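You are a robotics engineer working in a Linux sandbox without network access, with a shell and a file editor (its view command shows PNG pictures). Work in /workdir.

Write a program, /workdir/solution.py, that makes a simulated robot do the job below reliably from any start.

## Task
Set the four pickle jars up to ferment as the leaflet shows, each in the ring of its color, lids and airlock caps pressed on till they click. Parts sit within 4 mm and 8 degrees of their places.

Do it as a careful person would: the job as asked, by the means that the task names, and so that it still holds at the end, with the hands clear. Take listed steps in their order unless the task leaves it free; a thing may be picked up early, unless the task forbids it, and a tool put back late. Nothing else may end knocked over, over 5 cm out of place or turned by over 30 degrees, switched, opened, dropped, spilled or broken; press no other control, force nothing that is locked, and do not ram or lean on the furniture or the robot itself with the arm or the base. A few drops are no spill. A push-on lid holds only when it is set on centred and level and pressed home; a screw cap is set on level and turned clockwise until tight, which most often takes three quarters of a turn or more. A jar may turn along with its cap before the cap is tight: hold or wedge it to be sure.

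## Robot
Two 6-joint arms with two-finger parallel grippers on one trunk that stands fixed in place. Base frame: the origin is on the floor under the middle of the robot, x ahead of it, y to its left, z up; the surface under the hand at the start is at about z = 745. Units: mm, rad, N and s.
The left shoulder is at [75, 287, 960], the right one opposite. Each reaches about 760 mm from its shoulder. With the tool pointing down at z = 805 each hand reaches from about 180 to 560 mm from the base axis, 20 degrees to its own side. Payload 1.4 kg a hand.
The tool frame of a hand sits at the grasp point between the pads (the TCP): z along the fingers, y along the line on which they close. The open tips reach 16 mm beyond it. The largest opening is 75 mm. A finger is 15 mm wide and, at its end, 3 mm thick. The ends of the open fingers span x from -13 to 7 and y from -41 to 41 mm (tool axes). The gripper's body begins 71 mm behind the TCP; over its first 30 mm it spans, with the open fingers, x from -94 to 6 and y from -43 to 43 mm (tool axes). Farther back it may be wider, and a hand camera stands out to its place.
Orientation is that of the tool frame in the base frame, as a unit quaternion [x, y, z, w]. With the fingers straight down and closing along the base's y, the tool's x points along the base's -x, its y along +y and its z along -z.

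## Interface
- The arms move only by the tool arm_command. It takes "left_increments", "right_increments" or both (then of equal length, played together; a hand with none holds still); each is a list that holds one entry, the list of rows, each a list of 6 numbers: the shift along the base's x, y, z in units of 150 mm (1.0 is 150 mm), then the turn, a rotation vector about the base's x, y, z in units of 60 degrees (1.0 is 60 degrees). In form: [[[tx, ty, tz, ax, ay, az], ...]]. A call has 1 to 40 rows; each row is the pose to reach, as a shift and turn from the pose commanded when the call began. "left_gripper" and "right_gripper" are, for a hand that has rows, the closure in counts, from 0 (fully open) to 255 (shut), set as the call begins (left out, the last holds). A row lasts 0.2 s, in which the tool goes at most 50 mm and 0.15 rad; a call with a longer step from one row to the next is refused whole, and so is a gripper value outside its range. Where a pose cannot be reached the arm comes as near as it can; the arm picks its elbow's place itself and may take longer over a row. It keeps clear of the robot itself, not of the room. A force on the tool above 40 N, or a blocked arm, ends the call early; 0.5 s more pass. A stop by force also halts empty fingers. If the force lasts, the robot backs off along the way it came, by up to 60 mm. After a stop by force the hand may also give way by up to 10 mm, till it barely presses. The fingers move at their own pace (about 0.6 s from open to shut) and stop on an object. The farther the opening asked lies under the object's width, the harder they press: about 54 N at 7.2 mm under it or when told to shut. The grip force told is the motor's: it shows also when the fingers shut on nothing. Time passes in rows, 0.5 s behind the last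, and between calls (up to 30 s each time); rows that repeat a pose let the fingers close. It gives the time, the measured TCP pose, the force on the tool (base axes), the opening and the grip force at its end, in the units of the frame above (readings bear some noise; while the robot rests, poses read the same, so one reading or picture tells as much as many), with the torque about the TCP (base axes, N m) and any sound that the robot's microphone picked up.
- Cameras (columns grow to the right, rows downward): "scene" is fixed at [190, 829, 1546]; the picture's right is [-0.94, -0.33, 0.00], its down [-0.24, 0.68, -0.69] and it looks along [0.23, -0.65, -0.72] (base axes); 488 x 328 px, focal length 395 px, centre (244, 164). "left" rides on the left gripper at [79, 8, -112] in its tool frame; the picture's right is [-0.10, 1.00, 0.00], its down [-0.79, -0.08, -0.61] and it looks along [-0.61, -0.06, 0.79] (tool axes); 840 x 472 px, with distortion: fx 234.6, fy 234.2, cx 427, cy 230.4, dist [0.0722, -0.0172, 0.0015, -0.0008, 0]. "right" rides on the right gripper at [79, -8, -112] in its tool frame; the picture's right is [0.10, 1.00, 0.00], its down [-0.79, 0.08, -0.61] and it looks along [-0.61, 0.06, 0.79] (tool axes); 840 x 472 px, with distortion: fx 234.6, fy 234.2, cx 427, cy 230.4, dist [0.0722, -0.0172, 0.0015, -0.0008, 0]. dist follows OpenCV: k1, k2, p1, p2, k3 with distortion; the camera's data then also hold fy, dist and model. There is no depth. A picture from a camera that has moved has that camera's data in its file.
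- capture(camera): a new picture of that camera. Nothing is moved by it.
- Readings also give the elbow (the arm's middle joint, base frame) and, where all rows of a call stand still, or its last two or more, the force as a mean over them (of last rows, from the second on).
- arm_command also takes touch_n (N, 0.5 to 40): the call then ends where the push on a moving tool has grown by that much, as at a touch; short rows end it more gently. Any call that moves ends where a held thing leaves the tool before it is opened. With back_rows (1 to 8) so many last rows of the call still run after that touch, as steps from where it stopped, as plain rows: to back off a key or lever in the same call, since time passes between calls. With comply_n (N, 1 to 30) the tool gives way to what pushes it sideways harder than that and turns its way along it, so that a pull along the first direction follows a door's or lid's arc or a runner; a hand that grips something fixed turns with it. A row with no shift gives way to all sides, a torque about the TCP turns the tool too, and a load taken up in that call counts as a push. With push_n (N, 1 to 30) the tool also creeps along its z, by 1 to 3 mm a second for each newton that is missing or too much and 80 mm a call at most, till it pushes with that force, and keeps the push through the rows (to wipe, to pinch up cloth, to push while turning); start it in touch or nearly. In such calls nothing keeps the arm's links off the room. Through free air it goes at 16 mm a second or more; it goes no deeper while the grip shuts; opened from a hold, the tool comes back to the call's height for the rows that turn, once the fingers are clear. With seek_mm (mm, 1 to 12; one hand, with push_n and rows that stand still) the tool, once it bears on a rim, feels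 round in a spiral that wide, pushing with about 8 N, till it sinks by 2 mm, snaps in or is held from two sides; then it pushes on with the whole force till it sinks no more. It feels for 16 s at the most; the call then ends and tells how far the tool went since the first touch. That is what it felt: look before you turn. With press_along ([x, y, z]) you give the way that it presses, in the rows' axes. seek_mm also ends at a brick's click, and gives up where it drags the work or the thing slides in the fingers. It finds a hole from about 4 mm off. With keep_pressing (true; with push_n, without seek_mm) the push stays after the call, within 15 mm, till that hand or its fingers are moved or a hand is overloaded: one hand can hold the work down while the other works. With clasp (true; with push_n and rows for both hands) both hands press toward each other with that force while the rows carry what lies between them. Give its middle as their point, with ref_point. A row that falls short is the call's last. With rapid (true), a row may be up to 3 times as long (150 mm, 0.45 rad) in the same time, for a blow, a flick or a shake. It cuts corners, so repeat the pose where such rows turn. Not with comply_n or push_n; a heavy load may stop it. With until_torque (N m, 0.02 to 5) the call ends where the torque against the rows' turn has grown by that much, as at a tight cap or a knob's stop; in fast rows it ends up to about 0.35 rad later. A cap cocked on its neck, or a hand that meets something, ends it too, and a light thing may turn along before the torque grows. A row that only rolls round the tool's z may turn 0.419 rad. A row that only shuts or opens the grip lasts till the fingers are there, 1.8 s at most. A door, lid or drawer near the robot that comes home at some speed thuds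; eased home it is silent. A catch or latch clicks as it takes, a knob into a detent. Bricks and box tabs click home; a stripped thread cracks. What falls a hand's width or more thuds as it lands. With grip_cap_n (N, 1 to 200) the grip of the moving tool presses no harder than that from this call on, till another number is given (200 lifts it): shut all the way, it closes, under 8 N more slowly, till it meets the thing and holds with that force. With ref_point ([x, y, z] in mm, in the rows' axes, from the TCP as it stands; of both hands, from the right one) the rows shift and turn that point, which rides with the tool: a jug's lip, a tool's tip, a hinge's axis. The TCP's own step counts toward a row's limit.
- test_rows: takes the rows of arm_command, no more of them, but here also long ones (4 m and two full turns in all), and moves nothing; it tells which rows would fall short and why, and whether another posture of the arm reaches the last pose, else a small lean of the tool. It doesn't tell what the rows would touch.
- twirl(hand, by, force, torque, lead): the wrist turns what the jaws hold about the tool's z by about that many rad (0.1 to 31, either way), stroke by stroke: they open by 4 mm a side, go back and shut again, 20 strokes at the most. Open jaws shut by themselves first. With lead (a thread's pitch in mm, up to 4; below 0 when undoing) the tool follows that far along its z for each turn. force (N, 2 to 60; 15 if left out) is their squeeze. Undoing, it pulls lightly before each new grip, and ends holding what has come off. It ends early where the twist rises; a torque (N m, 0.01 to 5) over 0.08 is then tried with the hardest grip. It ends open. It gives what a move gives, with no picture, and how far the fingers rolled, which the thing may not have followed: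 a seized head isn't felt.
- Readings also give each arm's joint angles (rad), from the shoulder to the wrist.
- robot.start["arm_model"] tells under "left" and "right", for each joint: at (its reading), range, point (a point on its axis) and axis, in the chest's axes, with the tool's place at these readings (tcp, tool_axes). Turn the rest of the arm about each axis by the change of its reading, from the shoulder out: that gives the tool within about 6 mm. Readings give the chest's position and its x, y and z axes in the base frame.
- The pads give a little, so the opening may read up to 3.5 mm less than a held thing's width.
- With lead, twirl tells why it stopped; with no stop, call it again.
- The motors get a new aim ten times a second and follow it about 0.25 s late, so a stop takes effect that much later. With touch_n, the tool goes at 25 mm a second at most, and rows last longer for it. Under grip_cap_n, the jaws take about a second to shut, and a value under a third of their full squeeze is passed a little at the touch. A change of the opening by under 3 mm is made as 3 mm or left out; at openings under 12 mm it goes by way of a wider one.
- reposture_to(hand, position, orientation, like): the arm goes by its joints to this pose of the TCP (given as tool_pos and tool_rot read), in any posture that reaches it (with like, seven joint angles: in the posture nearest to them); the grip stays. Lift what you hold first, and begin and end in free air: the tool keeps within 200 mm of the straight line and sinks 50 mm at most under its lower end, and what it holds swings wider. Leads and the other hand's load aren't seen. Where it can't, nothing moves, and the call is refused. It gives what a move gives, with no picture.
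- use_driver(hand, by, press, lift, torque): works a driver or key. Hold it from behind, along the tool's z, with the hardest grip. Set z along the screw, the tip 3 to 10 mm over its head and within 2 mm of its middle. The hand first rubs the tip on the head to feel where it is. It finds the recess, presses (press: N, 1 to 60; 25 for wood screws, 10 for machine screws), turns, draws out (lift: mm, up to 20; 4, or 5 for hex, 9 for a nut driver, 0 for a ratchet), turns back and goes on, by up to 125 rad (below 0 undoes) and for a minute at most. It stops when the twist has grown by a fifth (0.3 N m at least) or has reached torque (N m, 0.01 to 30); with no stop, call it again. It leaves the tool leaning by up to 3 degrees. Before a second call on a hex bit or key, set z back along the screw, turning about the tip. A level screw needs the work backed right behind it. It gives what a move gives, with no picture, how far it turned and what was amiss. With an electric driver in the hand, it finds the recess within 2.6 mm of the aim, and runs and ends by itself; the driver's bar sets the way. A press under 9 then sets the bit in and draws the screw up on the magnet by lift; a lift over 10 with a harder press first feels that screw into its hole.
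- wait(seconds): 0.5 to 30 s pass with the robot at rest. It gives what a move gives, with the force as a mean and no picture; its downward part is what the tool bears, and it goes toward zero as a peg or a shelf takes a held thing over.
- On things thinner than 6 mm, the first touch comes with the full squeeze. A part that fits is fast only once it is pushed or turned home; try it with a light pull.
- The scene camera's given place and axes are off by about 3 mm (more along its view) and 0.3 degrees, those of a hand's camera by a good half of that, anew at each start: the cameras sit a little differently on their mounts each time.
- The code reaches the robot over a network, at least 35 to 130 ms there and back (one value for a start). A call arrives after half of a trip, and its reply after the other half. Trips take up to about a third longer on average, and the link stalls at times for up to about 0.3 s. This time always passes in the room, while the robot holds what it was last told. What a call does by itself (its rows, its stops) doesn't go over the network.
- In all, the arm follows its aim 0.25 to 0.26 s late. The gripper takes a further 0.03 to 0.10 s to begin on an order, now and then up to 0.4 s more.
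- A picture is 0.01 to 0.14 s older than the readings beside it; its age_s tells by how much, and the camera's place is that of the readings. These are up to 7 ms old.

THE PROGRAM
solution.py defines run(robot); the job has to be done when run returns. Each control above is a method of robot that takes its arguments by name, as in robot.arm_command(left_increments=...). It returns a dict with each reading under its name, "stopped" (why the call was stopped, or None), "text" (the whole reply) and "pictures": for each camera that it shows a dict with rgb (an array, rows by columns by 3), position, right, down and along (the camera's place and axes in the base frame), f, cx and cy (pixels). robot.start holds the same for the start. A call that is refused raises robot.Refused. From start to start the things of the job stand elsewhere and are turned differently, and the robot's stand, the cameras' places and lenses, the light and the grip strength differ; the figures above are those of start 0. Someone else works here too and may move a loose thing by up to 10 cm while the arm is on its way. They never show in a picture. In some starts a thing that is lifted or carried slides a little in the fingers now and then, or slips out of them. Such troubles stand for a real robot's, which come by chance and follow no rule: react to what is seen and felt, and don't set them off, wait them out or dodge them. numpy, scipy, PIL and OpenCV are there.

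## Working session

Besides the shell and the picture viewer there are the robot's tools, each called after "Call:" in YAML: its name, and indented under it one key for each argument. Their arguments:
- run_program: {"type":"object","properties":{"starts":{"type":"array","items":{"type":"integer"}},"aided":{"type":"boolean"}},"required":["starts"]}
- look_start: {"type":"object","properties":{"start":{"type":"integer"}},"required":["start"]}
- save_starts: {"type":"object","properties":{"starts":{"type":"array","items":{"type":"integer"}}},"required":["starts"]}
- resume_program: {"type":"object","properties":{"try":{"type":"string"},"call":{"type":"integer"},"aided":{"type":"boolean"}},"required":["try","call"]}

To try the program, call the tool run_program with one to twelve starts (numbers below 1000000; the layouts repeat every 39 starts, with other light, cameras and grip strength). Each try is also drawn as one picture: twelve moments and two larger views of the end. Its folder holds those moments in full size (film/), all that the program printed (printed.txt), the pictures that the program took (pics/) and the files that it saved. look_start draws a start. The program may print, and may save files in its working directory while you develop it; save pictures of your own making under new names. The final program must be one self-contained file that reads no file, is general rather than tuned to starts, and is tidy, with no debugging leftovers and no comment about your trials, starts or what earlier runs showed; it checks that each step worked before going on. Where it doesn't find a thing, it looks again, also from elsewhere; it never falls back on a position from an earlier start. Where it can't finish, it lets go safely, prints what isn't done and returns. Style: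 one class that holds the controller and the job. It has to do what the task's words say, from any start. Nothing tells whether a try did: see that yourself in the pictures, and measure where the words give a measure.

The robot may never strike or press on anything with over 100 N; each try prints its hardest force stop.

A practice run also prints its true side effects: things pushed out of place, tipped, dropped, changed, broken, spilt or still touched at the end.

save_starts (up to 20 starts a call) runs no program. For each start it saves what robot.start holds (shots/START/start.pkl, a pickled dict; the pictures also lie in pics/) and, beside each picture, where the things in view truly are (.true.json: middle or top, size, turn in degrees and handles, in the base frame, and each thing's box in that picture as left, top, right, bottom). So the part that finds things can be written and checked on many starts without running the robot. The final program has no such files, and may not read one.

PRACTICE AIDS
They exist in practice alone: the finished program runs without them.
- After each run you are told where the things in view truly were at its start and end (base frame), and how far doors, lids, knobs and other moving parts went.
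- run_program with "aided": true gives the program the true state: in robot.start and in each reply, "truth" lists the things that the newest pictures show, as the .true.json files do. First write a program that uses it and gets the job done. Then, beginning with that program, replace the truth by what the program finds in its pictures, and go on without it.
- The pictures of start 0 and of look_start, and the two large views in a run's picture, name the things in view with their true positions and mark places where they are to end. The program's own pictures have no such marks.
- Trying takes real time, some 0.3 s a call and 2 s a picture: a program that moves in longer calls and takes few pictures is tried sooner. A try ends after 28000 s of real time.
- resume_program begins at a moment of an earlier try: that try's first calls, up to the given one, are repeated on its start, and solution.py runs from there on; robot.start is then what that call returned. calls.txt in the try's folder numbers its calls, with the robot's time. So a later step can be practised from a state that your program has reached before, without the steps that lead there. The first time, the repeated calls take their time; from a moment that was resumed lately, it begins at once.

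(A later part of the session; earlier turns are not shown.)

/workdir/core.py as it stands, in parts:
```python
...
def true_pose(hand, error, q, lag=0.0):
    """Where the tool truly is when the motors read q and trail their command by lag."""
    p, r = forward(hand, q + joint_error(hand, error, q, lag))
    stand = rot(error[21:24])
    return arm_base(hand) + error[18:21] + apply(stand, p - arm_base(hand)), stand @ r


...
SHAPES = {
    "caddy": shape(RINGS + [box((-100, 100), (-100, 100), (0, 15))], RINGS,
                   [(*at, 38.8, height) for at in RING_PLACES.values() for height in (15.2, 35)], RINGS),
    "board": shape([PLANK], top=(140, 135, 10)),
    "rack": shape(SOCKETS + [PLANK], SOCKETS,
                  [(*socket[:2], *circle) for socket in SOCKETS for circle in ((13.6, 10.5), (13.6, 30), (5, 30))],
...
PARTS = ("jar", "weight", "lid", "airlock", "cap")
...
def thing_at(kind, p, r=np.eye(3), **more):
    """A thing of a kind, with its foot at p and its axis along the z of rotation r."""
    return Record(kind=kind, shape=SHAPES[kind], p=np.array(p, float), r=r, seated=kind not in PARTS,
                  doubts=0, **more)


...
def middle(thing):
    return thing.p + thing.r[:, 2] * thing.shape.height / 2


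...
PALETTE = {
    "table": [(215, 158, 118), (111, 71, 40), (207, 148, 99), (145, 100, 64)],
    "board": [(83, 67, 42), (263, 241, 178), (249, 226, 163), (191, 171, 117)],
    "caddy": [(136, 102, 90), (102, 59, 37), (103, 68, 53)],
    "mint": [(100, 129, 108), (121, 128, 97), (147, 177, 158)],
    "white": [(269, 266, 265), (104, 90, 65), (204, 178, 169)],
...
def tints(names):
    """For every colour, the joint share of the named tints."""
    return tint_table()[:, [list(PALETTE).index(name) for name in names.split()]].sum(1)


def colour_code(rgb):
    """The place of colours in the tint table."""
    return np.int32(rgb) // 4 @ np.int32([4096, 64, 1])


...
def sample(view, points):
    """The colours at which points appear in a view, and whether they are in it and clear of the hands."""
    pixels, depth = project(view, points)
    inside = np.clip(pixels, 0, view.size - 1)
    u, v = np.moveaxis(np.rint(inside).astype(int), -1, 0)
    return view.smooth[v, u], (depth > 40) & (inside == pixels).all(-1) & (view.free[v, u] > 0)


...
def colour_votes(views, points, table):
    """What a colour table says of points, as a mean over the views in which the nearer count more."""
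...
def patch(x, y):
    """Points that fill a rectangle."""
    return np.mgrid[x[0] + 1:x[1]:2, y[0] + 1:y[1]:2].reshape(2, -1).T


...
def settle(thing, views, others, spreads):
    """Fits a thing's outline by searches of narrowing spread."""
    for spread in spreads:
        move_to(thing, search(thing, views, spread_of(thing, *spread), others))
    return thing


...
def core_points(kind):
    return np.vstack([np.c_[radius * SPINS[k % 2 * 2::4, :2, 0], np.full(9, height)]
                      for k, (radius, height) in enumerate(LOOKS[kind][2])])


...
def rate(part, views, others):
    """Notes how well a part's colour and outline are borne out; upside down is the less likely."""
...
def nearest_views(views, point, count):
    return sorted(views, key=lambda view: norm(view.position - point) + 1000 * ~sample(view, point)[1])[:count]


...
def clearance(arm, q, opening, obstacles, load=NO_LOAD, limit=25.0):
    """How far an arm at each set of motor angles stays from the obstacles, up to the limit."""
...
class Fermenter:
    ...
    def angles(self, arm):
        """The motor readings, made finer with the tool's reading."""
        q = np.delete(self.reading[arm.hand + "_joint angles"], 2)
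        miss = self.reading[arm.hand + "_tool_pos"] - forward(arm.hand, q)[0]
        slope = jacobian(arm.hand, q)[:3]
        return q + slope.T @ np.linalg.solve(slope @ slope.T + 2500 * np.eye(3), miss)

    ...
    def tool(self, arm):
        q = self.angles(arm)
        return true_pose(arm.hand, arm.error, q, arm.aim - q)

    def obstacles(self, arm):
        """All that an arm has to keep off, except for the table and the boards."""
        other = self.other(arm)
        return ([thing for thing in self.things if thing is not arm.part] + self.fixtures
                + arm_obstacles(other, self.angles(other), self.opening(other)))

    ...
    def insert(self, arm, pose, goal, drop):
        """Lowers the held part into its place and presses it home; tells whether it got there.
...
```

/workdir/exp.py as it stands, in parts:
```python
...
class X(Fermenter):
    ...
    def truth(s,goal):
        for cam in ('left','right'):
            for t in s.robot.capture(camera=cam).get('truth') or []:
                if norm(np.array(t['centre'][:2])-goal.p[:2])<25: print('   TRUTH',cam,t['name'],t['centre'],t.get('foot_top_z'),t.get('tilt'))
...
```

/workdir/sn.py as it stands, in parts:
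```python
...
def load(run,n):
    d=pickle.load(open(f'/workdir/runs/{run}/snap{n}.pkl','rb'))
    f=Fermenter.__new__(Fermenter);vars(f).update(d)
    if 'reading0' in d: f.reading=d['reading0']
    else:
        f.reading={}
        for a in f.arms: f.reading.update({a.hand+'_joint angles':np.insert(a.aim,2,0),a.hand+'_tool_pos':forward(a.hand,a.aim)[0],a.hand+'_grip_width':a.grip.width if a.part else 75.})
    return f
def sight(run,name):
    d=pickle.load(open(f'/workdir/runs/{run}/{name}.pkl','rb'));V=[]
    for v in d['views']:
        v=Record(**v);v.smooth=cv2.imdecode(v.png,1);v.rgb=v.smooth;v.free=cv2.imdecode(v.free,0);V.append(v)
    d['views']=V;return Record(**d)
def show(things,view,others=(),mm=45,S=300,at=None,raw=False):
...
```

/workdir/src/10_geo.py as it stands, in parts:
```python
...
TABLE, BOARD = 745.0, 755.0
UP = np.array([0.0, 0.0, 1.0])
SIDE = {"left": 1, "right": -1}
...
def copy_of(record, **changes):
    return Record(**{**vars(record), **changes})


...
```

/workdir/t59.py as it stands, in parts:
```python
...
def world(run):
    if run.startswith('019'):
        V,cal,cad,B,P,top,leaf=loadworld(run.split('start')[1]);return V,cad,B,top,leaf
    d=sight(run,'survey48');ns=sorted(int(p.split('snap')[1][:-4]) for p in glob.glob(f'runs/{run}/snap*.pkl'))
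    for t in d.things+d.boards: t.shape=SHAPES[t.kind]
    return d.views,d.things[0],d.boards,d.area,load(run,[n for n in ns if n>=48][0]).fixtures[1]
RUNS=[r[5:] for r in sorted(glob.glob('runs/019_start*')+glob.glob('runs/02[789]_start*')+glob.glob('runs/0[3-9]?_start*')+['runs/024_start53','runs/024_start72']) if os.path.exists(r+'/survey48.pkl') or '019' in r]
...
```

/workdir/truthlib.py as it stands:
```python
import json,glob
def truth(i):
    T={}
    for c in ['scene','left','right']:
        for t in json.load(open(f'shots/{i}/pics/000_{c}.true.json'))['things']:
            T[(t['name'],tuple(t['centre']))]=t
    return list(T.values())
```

```bash
cd /workdir; grep -n -E -A1 "WORLD|!!|FETCH airlock" runs/032_start60/log.txt | grep -v "^--" | cut -c1-700; echo; grep -B5 -A12 "holds the" runs/032_start116/log.txt | cut -c1-260; grep -B3 "does not show" runs/032_start74/log.txt | cut -c1-200; grep WORLD runs/032_start74/log.txt | cut -c1-500
```

```text
2:WORLD 48 n 18 caddy [484.8  50.5 744.6] [0, 0, 0, 0] l(476,-151,768;0|61/77) l(476,-258,768;0|59/77) l(586,-133,767;0|52/75) l(608,-240,767;1|54/73) c(411,-179,761;0|88/78) c(371,-131,761;0|91/76) c(411,-275,761;0|87/77) c(331,-260,759;28|95/71) w(348,238,769;0|92/63) w(367,309,769;0|85/65) w(477,340,769;0|91/63) w(395,487,766;21|93/61) j(567,340,804;0|61/50) j(504,468,804;1|49/55) j(634,434,800;18|61/50) j(567,250,804;1|62/60) a(537,-406,775;0|41/52) a(644,-380,775;0|36/53)
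3-48 FETCH jar left [566.8 249.6 804.3] tilt 1 lean 29 w60 h60 gap 10.9 t=92 cpu=76
189:376 FETCH airlock right [ 643.9 -380.5  775.1] tilt 0 lean 45 w30 h44 gap 14.0 t=792 cpu=130
190-    sight 379 [0. 0. 0.] 0.0deg [36] hv [-0.3 -0.7 -0.6]
191:!! Setback: the airlock does not show where it was
192-379 SURVEY 
197:WORLD 429 n 18 caddy [484.9  50.6 744.8] [3, 3, 3, 3] c(411,-179,761;0|88/77) c(371,-131,761;0|91/77) c(411,-275,761;1|86/77) c(331,-260,759;29|95/71) a(537,-406,775;1|43/52) a(644,-380,775;1|37/52)
198:429 FETCH airlock right [ 536.8 -406.   774.5] tilt 1 lean 45 w30 h44 gap 14.0 t=901 cpu=154
199-    sight 432 [0. 0. 0.] 0.0deg [35] hv [-0.2  0.3 -1.1]
200:!! Setback: the airlock does not show where it was
201-432 SURVEY 
206:WORLD 477 n 18 caddy [484.7  50.7 744.7] [3, 3, 3, 3] c(411,-179,761;0|91/78) c(371,-130,761;1|92/78) c(411,-274,761;1|85/78) c(331,-260,759;29|96/72) a(537,-406,774;1|38/50) a(644,-380,775;2|37/54)
207:477 FETCH airlock right [ 643.5 -380.   775.3] tilt 2 lean 45 w30 h44 gap 14.0 t=1020 cpu=182
208-    sight 480 [0. 0. 0.] 0.0deg [40] hv [-0.3  0.6  0.2]
221:499 FETCH airlock right [ 536.8 -406.1  774.4] tilt 1 lean 37 w30 h44 gap 14.0 t=1094 cpu=187
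222-    sight 502 [0. 0. 0.] 0.0deg [40] hv [-1.2  0.  -1.7]
238:!! Setback: no airlock is to be seen within reach
239-527 SURVEY 
244:WORLD 562 n 19 caddy [484.7  50.6 744.7] [4, 4, 3, 3] c(411,-179,761;0|84/82) c(371,-130,761;1|81/78) c(411,-275,760;1|82/77) c(331,-260,759;28|96/74) a(635,-331,775;1|49/54)
245:562 FETCH airlock right [ 635.2 -331.3  774.7] tilt 1 lean 29 w30 h44 gap 14.0 t=1236 cpu=225
246-    sight 565 [-0.3  0.6  0.2] 0.4deg [44] hv [-1.   0.1 -3.2]
261:!! Setback: no airlock is to be seen within reach
262-588 SURVEY 
267:WORLD 620 n 20 caddy [484.6  50.5 744.7] [4, 4, 3, 4] c(411,-179,761;1|91/81) c(371,-130,761;1|87/78) c(411,-274,761;2|84/79) c(331,-260,759;29|96/74) a(511,-336,788;3|51/51)
268:620 FETCH airlock right [ 510.8 -336.2  788. ] tilt 3 lean 21 w30 h45 gap 13.9 t=1398 cpu=262
269-    sight 623 [0. 0. 0.] 0.0deg [40] hv [0.3 0.3 1.1]
270:!! Setback: the airlock does not show where it was
271-623 SURVEY 
276:WORLD 662 n 20 caddy [484.4  50.3 744.6] [4, 4, 3, 4] c(411,-179,761;0|87/79) c(370,-130,761;1|89/75) c(411,-275,760;1|80/76) c(331,-260,759;29|95/74) a(511,-337,787;3|52/48)
277:662 FETCH airlock right [ 511.1 -336.5  787.5] tilt 3 lean 37 w30 h48 gap 14.0 t=1507 cpu=272
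278-    sight 665 [0. 0. 0.] 0.0deg [39] hv [-0.6 -0.  -0.5]
363:!! END [5, 5, 5, 5] calls 805 t 1809 cpu 294

      push18 z+0.1 F [5.8 3.1 8.8] xy [1.9 1.2] tilt 0.5
    pressed True
    sits 484 True [53] [ 1.1 -0.1 -0.6] 1.0deg
484 FETCH airlock right [ 662.2 -470.5  775.1] tilt 0 lean 37 w30 h44 gap 14.0 t=976 cpu=119
    sight 487 [1.9 0.7 0.2] 0.3deg [52] hv [-2.5  1.8 -5.3]
!! Setback: something holds the right hand back
488 SURVEY 
    sits 524 True [78] [ 0.6 -0.4 -0.2] 0.4deg
    sits 524 True [54] [-0.5  0.5 -0.6] 1.8deg
    sits 524 True [57] [-0.7 -0.3  0.6] 0.5deg
    sits 524 True [55] [-0.  -0.6 -0.3] 0.5deg
WORLD 524 n 20 caddy [507.4 -97.2 744.7] [3, 4, 4, 4] c(372,-258,756;17|96/80) c(357,-374,757;19|97/80) c(413,-319,761;0|92/81) c(444,-572,751;0|91/79) a(663,-470,775;2|82/53)
524 FETCH airlock right [ 663.  -470.3  775.1] tilt 2 lean 53 w30 h43 gap 14.0 t=1065 cpu=128
    sight 527 [-0.2  1.  -0. ] 1.1deg [49] hv [ 2.  -1.   4.1]
    sight 529 [ 0.1 -0.  -0. ] 0.5deg [51] hv [ 0.5 -0.1  1.8]
    down miss [-0.2  0.9 -1.3] F [ 0.5 -1.   3.9] trim [ 3.1 -8.7  7.2 -8.9  3.6  1.8] [ 1  1  1 -1  1  1]
    lift 533 [0. 0. 0.] 0.0deg [53] 53 1
    width 28.6 grip [ 0.   2.1 -1.5]
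    sits 177 True [53] [ 0.9 -1.   0.8] 1.6deg
177 FETCH weight left [479.4 260.7 768.3] tilt 0 lean 29 w16 h32 gap 14.0 t=382 cpu=82
    sight 180 [0. 0. 0.] 0.0deg [5] hv [ 4.2 -0.7  2.4]
!! Setback: the weight does not show where it was
WORLD 48 n 20 caddy [480.3  59.4 744.5] [0, 0, 0, 0] l(462,-231,768;1|79/76) l(399,-91,765;15|78/74) l(588,-221,768;1|73/73) l(541,-131,768;1|72/73) c(331,-139,761;0|96/80) c(327,-221,761;0|96/77) c(390,-176,761;0|92/77) c(518,-353,761;0|88/73) w(332,439,768;0|85/63) w(374,327,769;0|80/64) w(479,261,768;0|82/63) w(457,349,768;0|79/57) j(547,352,804;1|55/52) j(455,440,804;0|53/54) j(615,464,799;19|56/46) j(560,196,800;17|62/55) a(627,-332,775;0|76/56) a(480,-291,785;0|81/51) a(382,-309,785;1|74/5
WORLD 230 n 20 caddy [480.3  59.5 744.1] [1, 1, 1, 1] l(462,-231,768;1|79/76) l(399,-91,765;15|73/74) l(588,-221,768;1|71/72) l(541,-130,768;1|66/74) c(331,-139,761;1|96/81) c(327,-221,761;0|97/78) c(390,-177,761;1|93/77) w(331,438,768;0|86/63) w(373,328,768;0|82/65) w(458,349,768;0|82/62) a(627,-332,775;1|75/55) a(480,-291,785;0|78/50) a(382,-309,785;1|76/49) a(446,-374,775;1|74/52) c(518,-353,761;1|84/69) w(442,297,769;2|82/58)
```

```bash
cd /workdir; cat t54.py; cat t59.py; cat > /tmp/a.py <<'EOF'
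import sys;sys.path.insert(0,'/workdir')
from sn import *
np.set_printoptions(precision=3,suppress=True,linewidth=200)
f=load('032_start116',488);a=f.arms[1];q=f.angles(a);print(q,a.aim,a.aim-q,a.sense,a.trim*1000);print(f.tool(a)[0],f.reading['right_ft_force'],{k:v for k,v in f.reading.items() if 'right' in k})
v=sight('032_start116','sight487').views[0];print(v.q,v.lag,true_pose('right',a.error,v.q)[0])
for t in f.obstacles(a)+f.grounds: 
    g=clearance(a,q[None],44,[t])[0]
    if g<25: print(t.kind,t.p,g)
EOF
python3 /tmp/a.py
```

```text
from sn import *
run,n=sys.argv[1:3]
d=sight(run,'survey'+n)
f=load(run,[x for x in sorted(int(p.split('snap')[1][:-4]) for p in __import__('glob').glob(f'runs/{run}/snap*.pkl')) if x>=int(n)][0])
V=d.views
# top view of table plane
pts=np.dstack([GRID,np.full(GRID.shape[:2],TABLE+float(sys.argv[3]))])
tot=0;w=0
for v in V:
    c,s=sample(v,pts);k=s*300.**2/np.maximum(np.sum((pts-v.position)**2,-1),200**2);tot=tot+c*k[...,None];w=w+k
im=np.uint8(tot/(w[...,None]+1e-6))
im[~d.area]//=2
S=3
im=cv2.resize(im[::-1,::-1,::-1].copy(),None,fx=S,fy=S,interpolation=cv2.INTER_CUBIC)
px=lambda p:(int((760-p[1])/CELL*S),int((902-p[0])/CELL*S))
for t in d.things:
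    if t.kind in PARTS: cv2.putText(im,t.kind[0],px(middle(t)),0,0.6,(255,0,0),2)
L=f.fixtures[1];cv2.line(im,px(L.p+L.r[:,1]*215),px(L.p-L.r[:,1]*215),(0,0,255),1)
cv2.imwrite('v/a.png',im)
# detector regression over all first surveys
from sn import *
from truthlib import truth
import glob,core,os
def check(run,P,area):
    s=int(run.split('start')[1])%39;T=truth(s)[1:]
    A=np.array([t['centre'] for t in T]);M=np.array([middle(p) for p in P]);K=[t['name'].split()[-1] for t in T]
    D=norm(A[:,None]-M)+1000*np.array([[p.kind!=k for p in P] for k in K]);j=D.argmin(1);ok=D.min(1)<40
    z=A[:,0]+1j*A[:,1];w=M[j,0]+1j*M[j,1];c=np.polyfit(z[ok],w[ok],1);res=np.abs(np.polyval(c,z)-w)
    tl=[np.degrees(np.arccos(P[k].r[2,2])) for k in j]
    bad=[f"{k[:3]}({t['centre'][0]:.0f},{t['centre'][1]:.0f}):{r:.1f},{M[i,2]-t['centre'][2]:.0f},{a:.0f}/{t['tilt']}" for t,k,r,i,a in zip(T,K,res,j,tl) if r>2.5 or abs(a-t['tilt'])>6 or abs(M[i,2]-t['centre'][2])>3]
    return 'n%d '%len(P)+' '.join(bad)+' | a '+' '.join('%d/%d'%(100*p.match,100*p.support) for p in P if p.kind=='airlock')+' min '+' '.join(k[0]+'%d'%(100*min([p.support for p in P if p.kind==k] or [0])) for k in PARTS)
def world(run):
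    if run.startswith('019'):
        V,cal,cad,B,P,top,leaf=loadworld(run.split('start')[1]);return V,cad,B,top,leaf
    d=sight(run,'survey48');ns=sorted(int(p.split('snap')[1][:-4]) for p in glob.glob(f'runs/{run}/snap*.pkl'))
    for t in d.things+d.boards: t.shape=SHAPES[t.kind]
    return d.views,d.things[0],d.boards,d.area,load(run,[n for n in ns if n>=48][0]).fixtures[1]
RUNS=[r[5:] for r in sorted(glob.glob('runs/019_start*')+glob.glob('runs/02[789]_start*')+glob.glob('runs/0[3-9]?_start*')+['runs/024_start53','runs/024_start72']) if os.path.exists(r+'/survey48.pkl') or '019' in r]
if __name__=='__main__':
  runs=RUNS[int(sys.argv[1])::2] if sys.argv[1] in '01' else sys.argv[1:]
  for run in runs:
    V,cad,B,area,leaf=world(run);t=time.time()
    P=find_parts(KIT,V,area,leaf,ground_heights([cad]+B),[cad]+B)
    print(run,'%.0fs'%(time.time()-t),check(run,P,area),flush=True)
[-0.223  1.204  0.675  0.592  1.641  0.052] [-0.215  1.21   0.672  0.586  1.654  0.065] [ 0.007  0.006 -0.003 -0.006  0.013  0.013] [ 1  1  1 -1  1  1] [[ 0.    -9.843 -4.     3.698 -1.    -4.   ]
 [ 2.384 -9.281 -8.701  4.     2.957  2.575]]
[ 657.518 -467.154  811.45 ] [-0.1, -0.7, -0.2] {'right_tool_pos': [675.1, -448.9, 821.9], 'right_tool_rot': [0.142, 0.933, -0.061, 0.325], 'right_ft_force': [-0.1, -0.7, -0.2], 'right_wrist_torque': [0.09, 0.1, 0.16], 'right_grip_width': 44.6, 'right_finger_force': 0.0, 'right_joint angles': [-0.223, 1.204, 0.0, 0.675, 0.592, 1.641, 0.052], 'right_elbow': [320.0, -359.0, 1055.0], "right joints allow a turn about the tool's z of": [1.92, -2.094]}
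[-0.225  1.163  0.721  0.571  1.637  0.049] [ 0.008  0.027  0.003 -0.012  0.015  0.014] [ 657.045 -466.739  821.728]
airlock [ 663.89  -469.836  745.309] 5.752280646087559
```

```bash
cd /workdir; cat > t65.py <<'EOF'
from t59 import *
rows=[]
for run in sys.argv[1:]:
    V,cad,B,area,leaf=world(run);T=truth(int(run.split('start')[1])%39);off=cad.p-[*T[0]['centre'][:2],TABLE]
    for t in [t for t in T if t['name']=='airlock'][:4 if run==sys.argv[1] else 1]:
        a=thing_at('airlock',np.array(t['centre'])+off-30*UP,tint='grey white');vs=nearest_views(V,middle(a),9)
        settle(a,vs,[],[(2.5,2,0.1),(1.2,1.2,0.04)]);rate(a,vs,[]);print(run,t['centre'],t['tilt'],a.match,a.support)
        pts=core_points('airlock')@a.r.T+a.p
        print({k:round(float(colour_votes(vs,pts,tints(k)).mean()),2) for k in PALETTE},[np.median(sample(v,pts)[0],0) for v in vs[:4]])
        rows.append(np.hstack([show([a],v,mm=50,S=170,raw=True) for v in vs[:8]]))
cv2.imwrite('v/a.png',np.vstack(rows))
EOF
OMP_NUM_THREADS=1 python3 t65.py 032_start60 032_start74 032_start64
```

```text
032_start60 [638.0, -379.0, 775.0] 0 0.3626609 0.5227369005618533
{'table': 0.0, 'board': 0.02, 'caddy': 0.01, 'mint': 0.01, 'white': 0.06, 'black': 0.56, 'grey': 0.3, 'red': 0.0, 'green': 0.0, 'orange': 0.0, 'purple': 0.01, 'yellow': 0.0} [array([85.5, 79. , 72.5]), array([81. , 74.5, 66. ]), array([86. , 82. , 76.5]), array([87. , 83.5, 77. ])]
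032_start60 [505.0, -335.0, 787.0] 0 0.5081084 0.4507997067023409
{'table': 0.08, 'board': 0.04, 'caddy': 0.01, 'mint': 0.04, 'white': 0.08, 'black': 0.28, 'grey': 0.43, 'red': 0.0, 'green': 0.0, 'orange': 0.02, 'purple': 0.0, 'yellow': 0.01} [array([88. , 84.5, 73. ]), array([133. , 128. , 116.5]), array([113.5, 107. ,  89. ]), array([75.5, 73. , 60.5])]
032_start60 [629.0, -330.0, 775.0] 0 0.46405107 0.5389531855977429
{'table': 0.0, 'board': 0.02, 'caddy': 0.01, 'mint': 0.02, 'white': 0.08, 'black': 0.46, 'grey': 0.39, 'red': 0.0, 'green': 0.0, 'orange': 0.0, 'purple': 0.0, 'yellow': 0.0} [array([96., 91., 82.]), array([96.5, 88. , 74. ]), array([94. , 92.5, 87.5]), array([76. , 72.5, 64. ])]
032_start60 [531.0, -405.0, 775.0] 0 0.4106873 0.5227603905232262
{'table': 0.0, 'board': 0.02, 'caddy': 0.01, 'mint': 0.02, 'white': 0.09, 'black': 0.51, 'grey': 0.32, 'red': 0.0, 'green': 0.0, 'orange': 0.0, 'purple': 0.01, 'yellow': 0.0} [array([89., 76., 59.]), array([85., 83., 76.]), array([72. , 66.5, 55.5]), array([88., 80., 72.])]
032_start74 [629.0, -344.0, 775.0] 0 0.73634744 0.5463710761615884
{'table': 0.03, 'board': 0.08, 'caddy': 0.05, 'mint': 0.01, 'white': 0.17, 'black': 0.06, 'grey': 0.57, 'red': 0.0, 'green': 0.0, 'orange': 0.0, 'purple': 0.0, 'yellow': 0.0} [array([145.5, 127.5, 105.5]), array([133. , 117.5,  98.5]), array([157., 145., 124.]), array([139., 125., 104.])]
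032_start64 [274.0, -402.0, 775.0] 0 0.7378013 0.5711771857444122
{'table': 0.01, 'board': 0.02, 'caddy': 0.04, 'mint': 0.02, 'white': 0.16, 'black': 0.15, 'grey': 0.58, 'red': 0.0, 'green': 0.0, 'orange': 0.0, 'purple': 0.0, 'yellow': 0.0} [array([100. ,  94.5,  79.5]), array([134. , 123.5, 108. ]), array([132.5, 114.5,  95.5]), array([110., 100.,  85.])]
```

View /workdir/v/a.png

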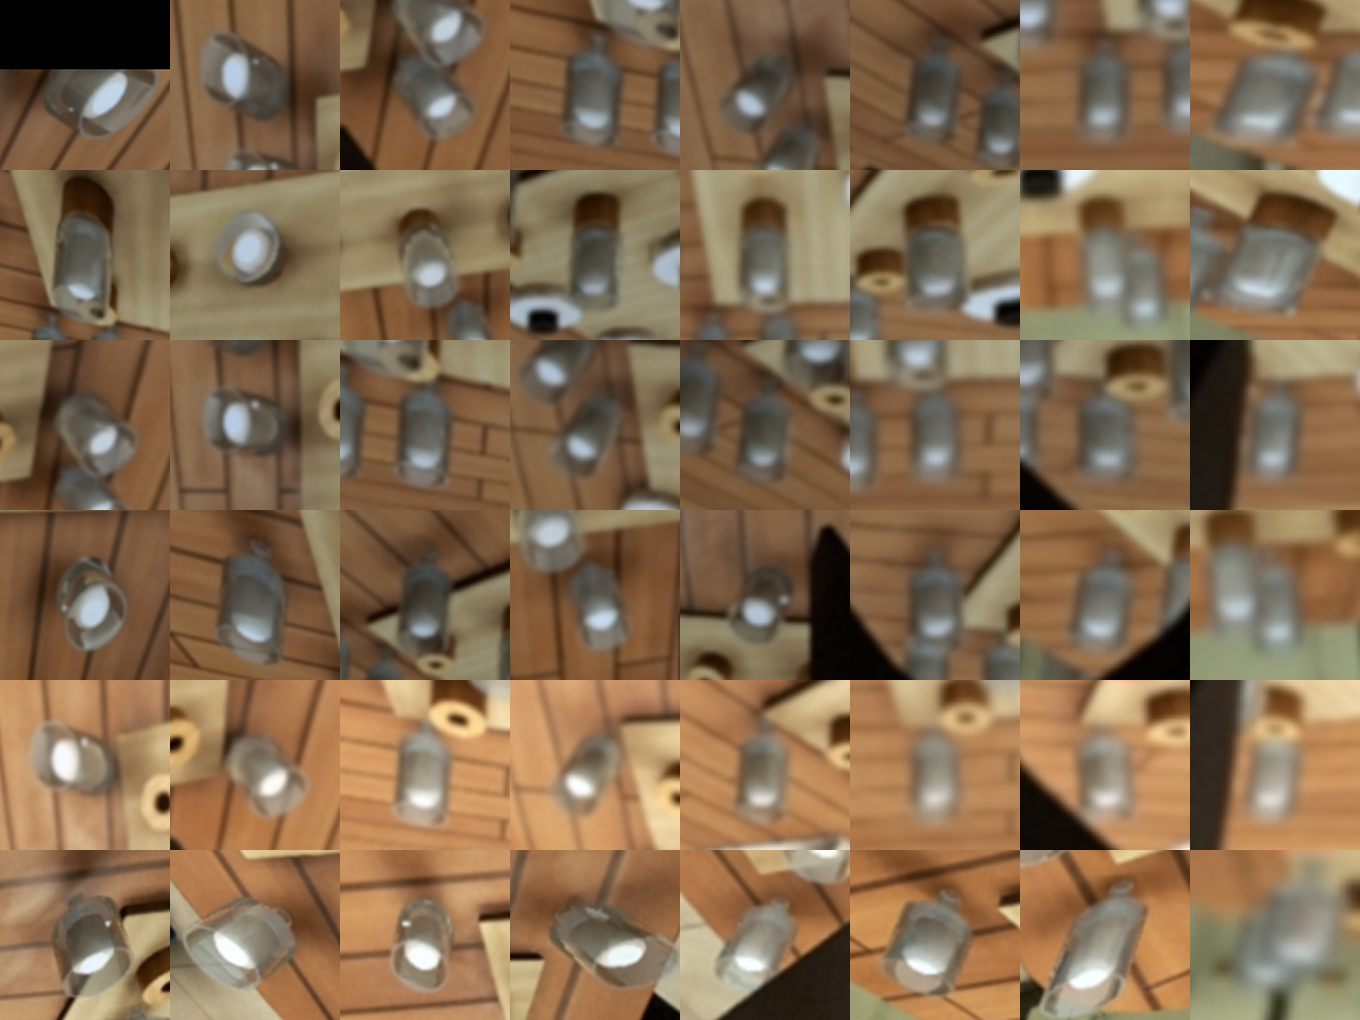

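```bash
cd /workdir; cat > t66.py <<'EOF'
from t59 import *
points=np.insert(patch((300,750),(-550,550))[::23],2,TABLE,1)
for run in RUNS:
    V,cad,B,area,leaf=world(run);out=[]
    for h in SIDE:
        m=[]
        for v in V:
            if v.hand!=h: continue
            c,s=sample(v,points);c=c[s];c=c[tints('table')[colour_code(c)]>0.5];m.append(np.median(c[:,1]) if len(c)>20 else np.nan)
        out.append('%3.0f (%3.0f..%3.0f)'%(np.nanmedian(m),np.nanmin(m),np.nanmax(m)))
    x=''
    if not run.startswith('019'):
        T=sight(run,'survey48').things;x=' '.join(k[0]+'%d/%d'%tuple(100*np.mean([[t.match,t.support] for t in T if t.kind==k],0)) for k in PARTS)
    print(run,out,x,flush=True)
EOF
OMP_NUM_THREADS=1 python3 t66.py
```

```text
019_start14 ['131 ( 97..144)', '148 (129..161)'] 
019_start16 ['142 (118..158)', '150 (136..166)'] 
019_start22 ['129 ( 96..140)', '136 (129..152)'] 
019_start23 ['120 ( 81..137)', '143 (125..151)'] 
019_start27 ['134 (114..147)', '141 (112..147)'] 
019_start32 ['124 ( 94..136)', '140 (122..154)'] 
019_start33 ['113 (100..135)', '131 (109..143)'] 
019_start37 ['133 (111..149)', '125 (106..148)'] 
019_start4 ['111 ( 90..124)', '118 (104..135)'] 
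019_start7 ['134 (103..144)', '150 (134..161)'] 
024_start53 ['118 ( 90..133)', '119 ( 99..136)'] j62/57 w85/65 l73/78 a67/55 c95/78
024_start72 ['126 (106..140)', '137 (118..144)'] j62/58 w83/61 l71/71 a76/55 c92/78
027_start43 ['100 ( 81..110)', '114 ( 98..125)'] j63/56 w85/58 l71/78 a61/55 c93/80
027_start57 ['105 ( 87..122)', '145 (123..151)'] j50/60 w81/59 l73/80 a68/60 c92/74
027_start61 ['140 (118..155)', '134 (124..142)'] j53/60 w73/65 l68/80 a75/58 c95/81
027_start62 ['138 (122..150)', '160 (126..179)'] j52/57 w68/62 l71/74 a57/57 c94/78
027_start66 ['113 ( 80..127)', '140 (120..149)'] j56/64 w87/68 l76/78 a73/60 c95/79
028_start39 ['120 (109..145)', '135 (110..148)'] j62/61 w89/66 l79/79 a75/58 c95/78
028_start40 ['123 ( 97..143)', '131 (114..142)'] j47/60 w89/63 l70/77 a79/55 c92/74
028_start44 ['124 ( 99..139)', '126 (109..136)'] j62/61 w85/67 l75/80 a74/59 c95/79
028_start46 ['121 ( 97..132)', '122 (102..144)'] j61/57 w80/60 l69/74 a76/52 c93/76
028_start59 ['112 ( 97..131)', '122 (108..143)'] j53/61 w83/61 l69/80 a71/58 c95/79
028_start65 ['123 (104..134)', '122 (107..131)'] j55/60 w85/68 l70/78 a73/55 c92/78
028_start71 ['162 (149..172)', '157 (139..172)'] j44/62 w71/61 l72/78 a63/60 c95/79
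028_start92 ['132 (104..147)', '142 (125..164)'] j58/58 w74/63 l72/75 a77/54 c94/78
029_start41 ['121 (101..131)', '129 (112..146)'] j56/58 w82/67 l69/74 a72/54 c93/76
029_start42 ['118 ( 72..127)', '120 (102..136)'] j63/61 w83/61 l73/79 a72/59 c92/80
029_start45 ['126 (101..137)', '134 (112..150)'] j56/58 w84/65 l72/75 a75/52 c95/74
029_start47 ['136 (112..150)', '144 (122..161)'] j55/60 w80/62 l75/78 a72/55 c94/76
029_start65 ['122 (101..133)', '121 (105..131)'] j54/60 w85/69 l69/78 a72/55 c92/78
029_start71 ['163 (150..170)', '157 (139..171)'] j44/62 w69/61 l72/78 a62/61 c95/79
029_start77 ['107 ( 85..123)', '104 ( 90..123)'] j62/62 w87/71 l69/79 a71/53 c94/76
030_start48 ['125 ( 95..135)', '132 (109..155)'] j60/64 w84/69 l76/77 a72/57 c94/80
030_start50 ['124 ( 91..149)', '127 (113..131)'] j56/63 w83/67 l70/76 a78/53 c93/77
030_start51 ['116 ( 86..121)', '113 (109..132)'] j55/59 w80/62 l69/78 a72/55 c94/78
030_start54 ['131 (118..150)', '128 (102..142)'] j46/58 w82/62 l78/79 a80/55 c94/81
030_start55 ['120 (104..133)', '131 (120..139)'] j46/61 w84/58 l76/78 a80/53 c94/81
030_start56 ['166 (146..170)', '158 (139..165)'] j53/60 w62/56 l77/75 a74/55 c93/81
030_start58 ['126 (110..137)', '123 (112..135)'] j59/61 w84/65 l70/78 a74/54 c92/76
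030_start69 [' 99 ( 84..116)', '120 (106..130)'] j56/55 w85/62 l71/78 a70/53 c92/79
032_start116 ['121 ( 94..143)', '134 (117..143)'] j39/57 w74/55 l74/79 a74/54 c92/75
032_start60 ['113 ( 86..126)', ' 93 ( 82..107)'] j58/53 w90/62 l56/75 a38/52 c90/75
032_start64 ['127 (106..143)', '127 (108..147)'] j59/54 w86/63 l77/77 a72/57 c91/74
032_start70 ['122 (107..146)', '132 (117..153)'] j57/61 w87/67 l75/74 a73/51 c92/73
032_start73 [' 98 ( 78..112)', '124 (107..132)'] j58/55 w89/65 l70/78 a69/57 c93/80
032_start74 ['138 (119..144)', '135 (110..152)'] j56/51 w81/61 l75/73 a75/51 c92/76
032_start75 ['129 (108..135)', '131 (115..146)'] j54/62 w85/69 l74/79 a75/57 c94/81
032_start76 ['121 (106..142)', '149 (131..157)'] j54/59 w83/66 l78/77 a76/56 c95/79
```

```bash
cd /workdir; cat > t67.py <<'EOF'
from t59 import *
points=np.insert(patch((300,750),(-550,550))[::23],2,TABLE,1)
def level(V):
    c=np.vstack([c[s] for c,s in (sample(v,points) for v in V)]);return np.median(c[tints('table')[colour_code(c)]>0.5][:,1])
for run in sys.argv[1:]:
    V,cad,B,area,leaf=world(run);T=sight(run,'survey48').things
    def report(V,name):
        for t in T:
            if t.kind in PARTS: t.shape=SHAPES[t.kind];rate(t,nearest_views(V,middle(t),9),T)
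        print(run,name,' '.join(k[0]+'%d/%d'%tuple(100*np.mean([[t.match,t.support] for t in T if t.kind==k],0)) for k in PARTS),'jars',[int(100*t.match) for t in T if t.kind=='jar'],flush=True)
    report(V,'as is ')
    for tgt in (120,130):
        g={h:tgt/level([v for v in V if v.hand==h]) for h in SIDE}
        report([copy_of(v,smooth=cv2.transform(v.smooth,np.eye(3)*g[v.hand])) for v in V],'cam%d'%tgt)
EOF
export OMP_NUM_THREADS=1; python3 t67.py 032_start60 029_start77 027_start43 032_start73 030_start69 > o1.txt & python3 t67.py 028_start71 030_start56 027_start62 032_start116 030_start55 032_start76; wait; cat o1.txt
```

```text
028_start71 as is  j44/63 w71/62 l72/78 a62/59 c95/80 jars [26, 63, 30, 59]
028_start71 cam120 j47/61 w80/65 l50/77 a68/56 c94/78 jars [43, 47, 38, 60]
028_start71 cam130 j47/61 w78/65 l59/78 a68/57 c95/78 jars [39, 53, 36, 61]
030_start56 as is  j53/60 w62/58 l77/76 a74/55 c93/81 jars [36, 60, 47, 69]
030_start56 cam120 j60/58 w72/62 l50/75 a80/53 c92/79 jars [53, 48, 56, 81]
030_start56 cam130 j59/59 w70/62 l59/75 a80/53 c93/80 jars [50, 51, 54, 80]
027_start62 as is  j52/58 w69/63 l71/74 a57/56 c91/80 jars [53, 49, 54]
027_start62 cam120 j58/56 w75/64 l51/73 a74/53 c91/78 jars [64, 56, 55]
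027_start62 cam130 j55/57 w72/65 l58/73 a69/54 c92/79 jars [59, 53, 55]
032_start116 as is  j38/58 w74/56 l73/79 a74/53 c93/76 jars [32, 30, 31, 57]
032_start116 cam120 j38/58 w75/57 l65/79 a78/53 c93/75 jars [33, 29, 30, 58]
032_start116 cam130 j38/59 w71/56 l72/79 a74/54 c92/76 jars [32, 32, 29, 58]
030_start55 as is  j46/62 w85/62 l76/79 a80/53 c94/81 jars [49, 35, 39, 61]
030_start55 cam120 j46/62 w85/62 l71/79 a76/52 c94/81 jars [49, 36, 38, 62]
030_start55 cam130 j47/62 w83/62 l77/79 a80/53 c94/82 jars [49, 38, 38, 64]
032_start76 as is  j53/59 w83/66 l78/78 a75/56 c95/79 jars [37, 54, 50, 72]
032_start76 cam120 j54/58 w85/67 l59/77 a77/54 c94/78 jars [41, 51, 50, 74]
032_start76 cam130 j54/59 w83/67 l69/77 a77/55 c94/79 jars [40, 55, 49, 74]
032_start60 as is  j58/54 w90/63 l56/76 a38/52 c90/76 jars [59, 48, 61, 62]
032_start60 cam120 j58/55 w89/64 l77/76 a61/55 c92/77 jars [60, 51, 59, 64]
032_start60 cam130 j60/55 w88/64 l79/75 a68/56 c92/78 jars [61, 54, 58, 66]
029_start77 as is  j61/62 w87/71 l69/80 a67/53 c93/77 jars [56, 46, 60, 82]
029_start77 cam120 j62/64 w84/71 l78/80 a69/54 c94/78 jars [56, 51, 55, 84]
029_start77 cam130 j62/64 w82/71 l80/79 a69/54 c93/78 jars [55, 54, 56, 84]
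027_start43 as is  j61/57 w86/61 l70/78 a60/54 c93/80 jars [56, 53, 57, 80]
027_start43 cam120 j64/58 w84/63 l77/78 a66/55 c93/81 jars [57, 62, 54, 85]
027_start43 cam130 j64/59 w84/63 l79/78 a69/56 c92/81 jars [55, 65, 53, 85]
032_start73 as is  j58/55 w90/66 l71/79 a68/57 c93/80 jars [57, 41, 58, 76]
032_start73 cam120 j62/57 w88/68 l71/79 a68/57 c94/81 jars [60, 51, 56, 80]
032_start73 cam130 j62/57 w87/68 l75/79 a68/58 c94/81 jars [60, 54, 55, 81]
030_start69 as is  j55/56 w85/63 l72/78 a69/53 c92/80 jars [54, 53, 57, 56]
030_start69 cam120 j56/57 w83/65 l73/78 a70/54 c92/80 jars [52, 60, 53, 59]
030_start69 cam130 j56/58 w82/66 l78/78 a72/54 c94/81 jars [51, 62, 52, 60]
```

```bash
cd /workdir; cat > t68.py <<'EOF'
from t59 import *
import collections
S=collections.defaultdict(list)
for run in RUNS:
    if run<'029': continue
    for t in sight(run,'survey48').things:
        if t.kind in PARTS: S[t.kind+' '+t.tint].append((t.strength,t.match,t.support))
for k,v in S.items():
    v=np.sort(np.array(v),0)*100;print(k,len(v),'strength',v[:5,0].round(),np.median(v[:,0]).round(),'match',v[:5,1].round(),np.median(v[:,1]).round(),'support',v[:5,2].round(),np.median(v[:,2]).round())
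rows=[]
for run in ('032_start116','030_start55'):
  d=sight(run,'survey48')
  for t in [t for t in d.things if t.kind=='jar']:
    vs=nearest_views(d.views,middle(t),9);pts=core_points('jar')@t.r.T+t.p
    print(t.tint,{k:x for k in PALETTE if (x:=round(float(colour_votes(vs,pts,tints(k)).mean()),2))>0.04})
    rows.append(np.hstack([show([t],v,mm=70,S=150,raw=True) for v in vs[:9]]))
cv2.imwrite('v/a.png',np.vstack(rows))
EOF
OMP_NUM_THREADS=1 python3 t68.py
```

```text
Traceback (most recent call last):
  File "/workdir/t68.py", line 7, in <module>
    if t.kind in PARTS: S[t.kind+' '+t.tint].append((t.strength,t.match,t.support))
                                                     ^^^^^^^^^^
AttributeError: 'types.SimpleNamespace' object has no attribute 'strength'
```

View /workdir/v/a.png

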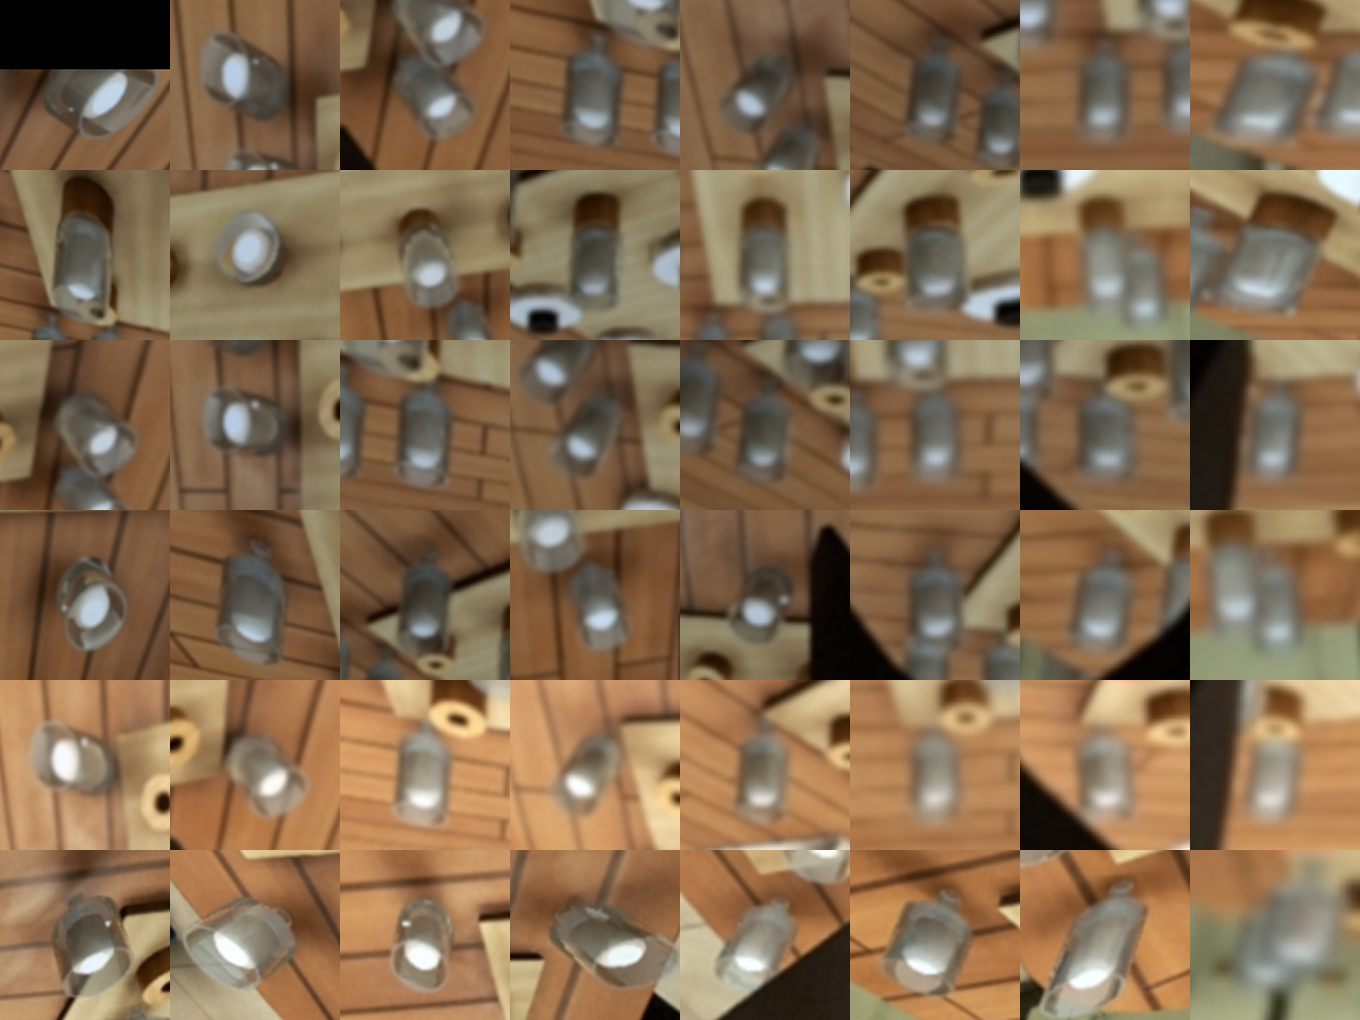

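```bash
cd /workdir; sed -i 's/(t.strength,/(getattr(t,"strength",1),/' t68.py; OMP_NUM_THREADS=1 python3 t68.py
```

```text
lid white black 92 strength [46. 47. 49. 50. 50.] 58.0 match [52. 54. 58. 59. 61.] 74.0 support [72. 72. 73. 73. 73.] 78.0
cap red 92 strength [68. 70. 70. 71. 73.] 78.0 match [80. 87. 87. 88. 88.] 94.0 support [64. 66. 69. 69. 71.] 79.0
weight mint 92 strength [48. 52. 53. 55. 56.] 69.0 match [56. 61. 62. 64. 66.] 84.0 support [51. 54. 55. 55. 56.] 64.0
jar green 23 strength [27. 35. 35. 37. 42.] 54.0 match [26. 33. 36. 36. 40.] 54.0 support [50. 51. 51. 52. 54.] 58.0
jar orange 23 strength [18. 23. 37. 44. 49.] 55.0 match [32. 35. 37. 42. 43.] 53.0 support [54. 54. 55. 56. 56.] 61.0
jar purple 23 strength [38. 41. 48. 50. 51.] 58.0 match [31. 32. 39. 40. 42.] 50.0 support [46. 49. 50. 52. 54.] 58.0
jar yellow 23 strength [47. 52. 52. 53. 57.] 63.0 match [57. 60. 61. 61. 62.] 68.0 support [55. 59. 60. 60. 61.] 62.0
airlock grey white 90 strength [38. 40. 46. 48. 48.] 63.0 match [36. 41. 53. 54. 59.] 74.0 support [45. 49. 49. 49. 50.] 55.0
green {'board': 0.18, 'mint': 0.08, 'white': 0.14, 'grey': 0.14, 'green': 0.33, 'yellow': 0.09}
orange {'table': 0.45, 'board': 0.11, 'orange': 0.31}
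purple {'table': 0.05, 'board': 0.05, 'caddy': 0.34, 'white': 0.1, 'grey': 0.1, 'purple': 0.31}
yellow {'board': 0.21, 'green': 0.07, 'orange': 0.05, 'yellow': 0.58}
green {'board': 0.12, 'mint': 0.1, 'white': 0.12, 'grey': 0.1, 'green': 0.49}
orange {'table': 0.34, 'board': 0.07, 'caddy': 0.12, 'orange': 0.35}
purple {'caddy': 0.18, 'white': 0.12, 'black': 0.06, 'grey': 0.13, 'purple': 0.39}
yellow {'board': 0.14, 'white': 0.09, 'green': 0.08, 'yellow': 0.62}
```

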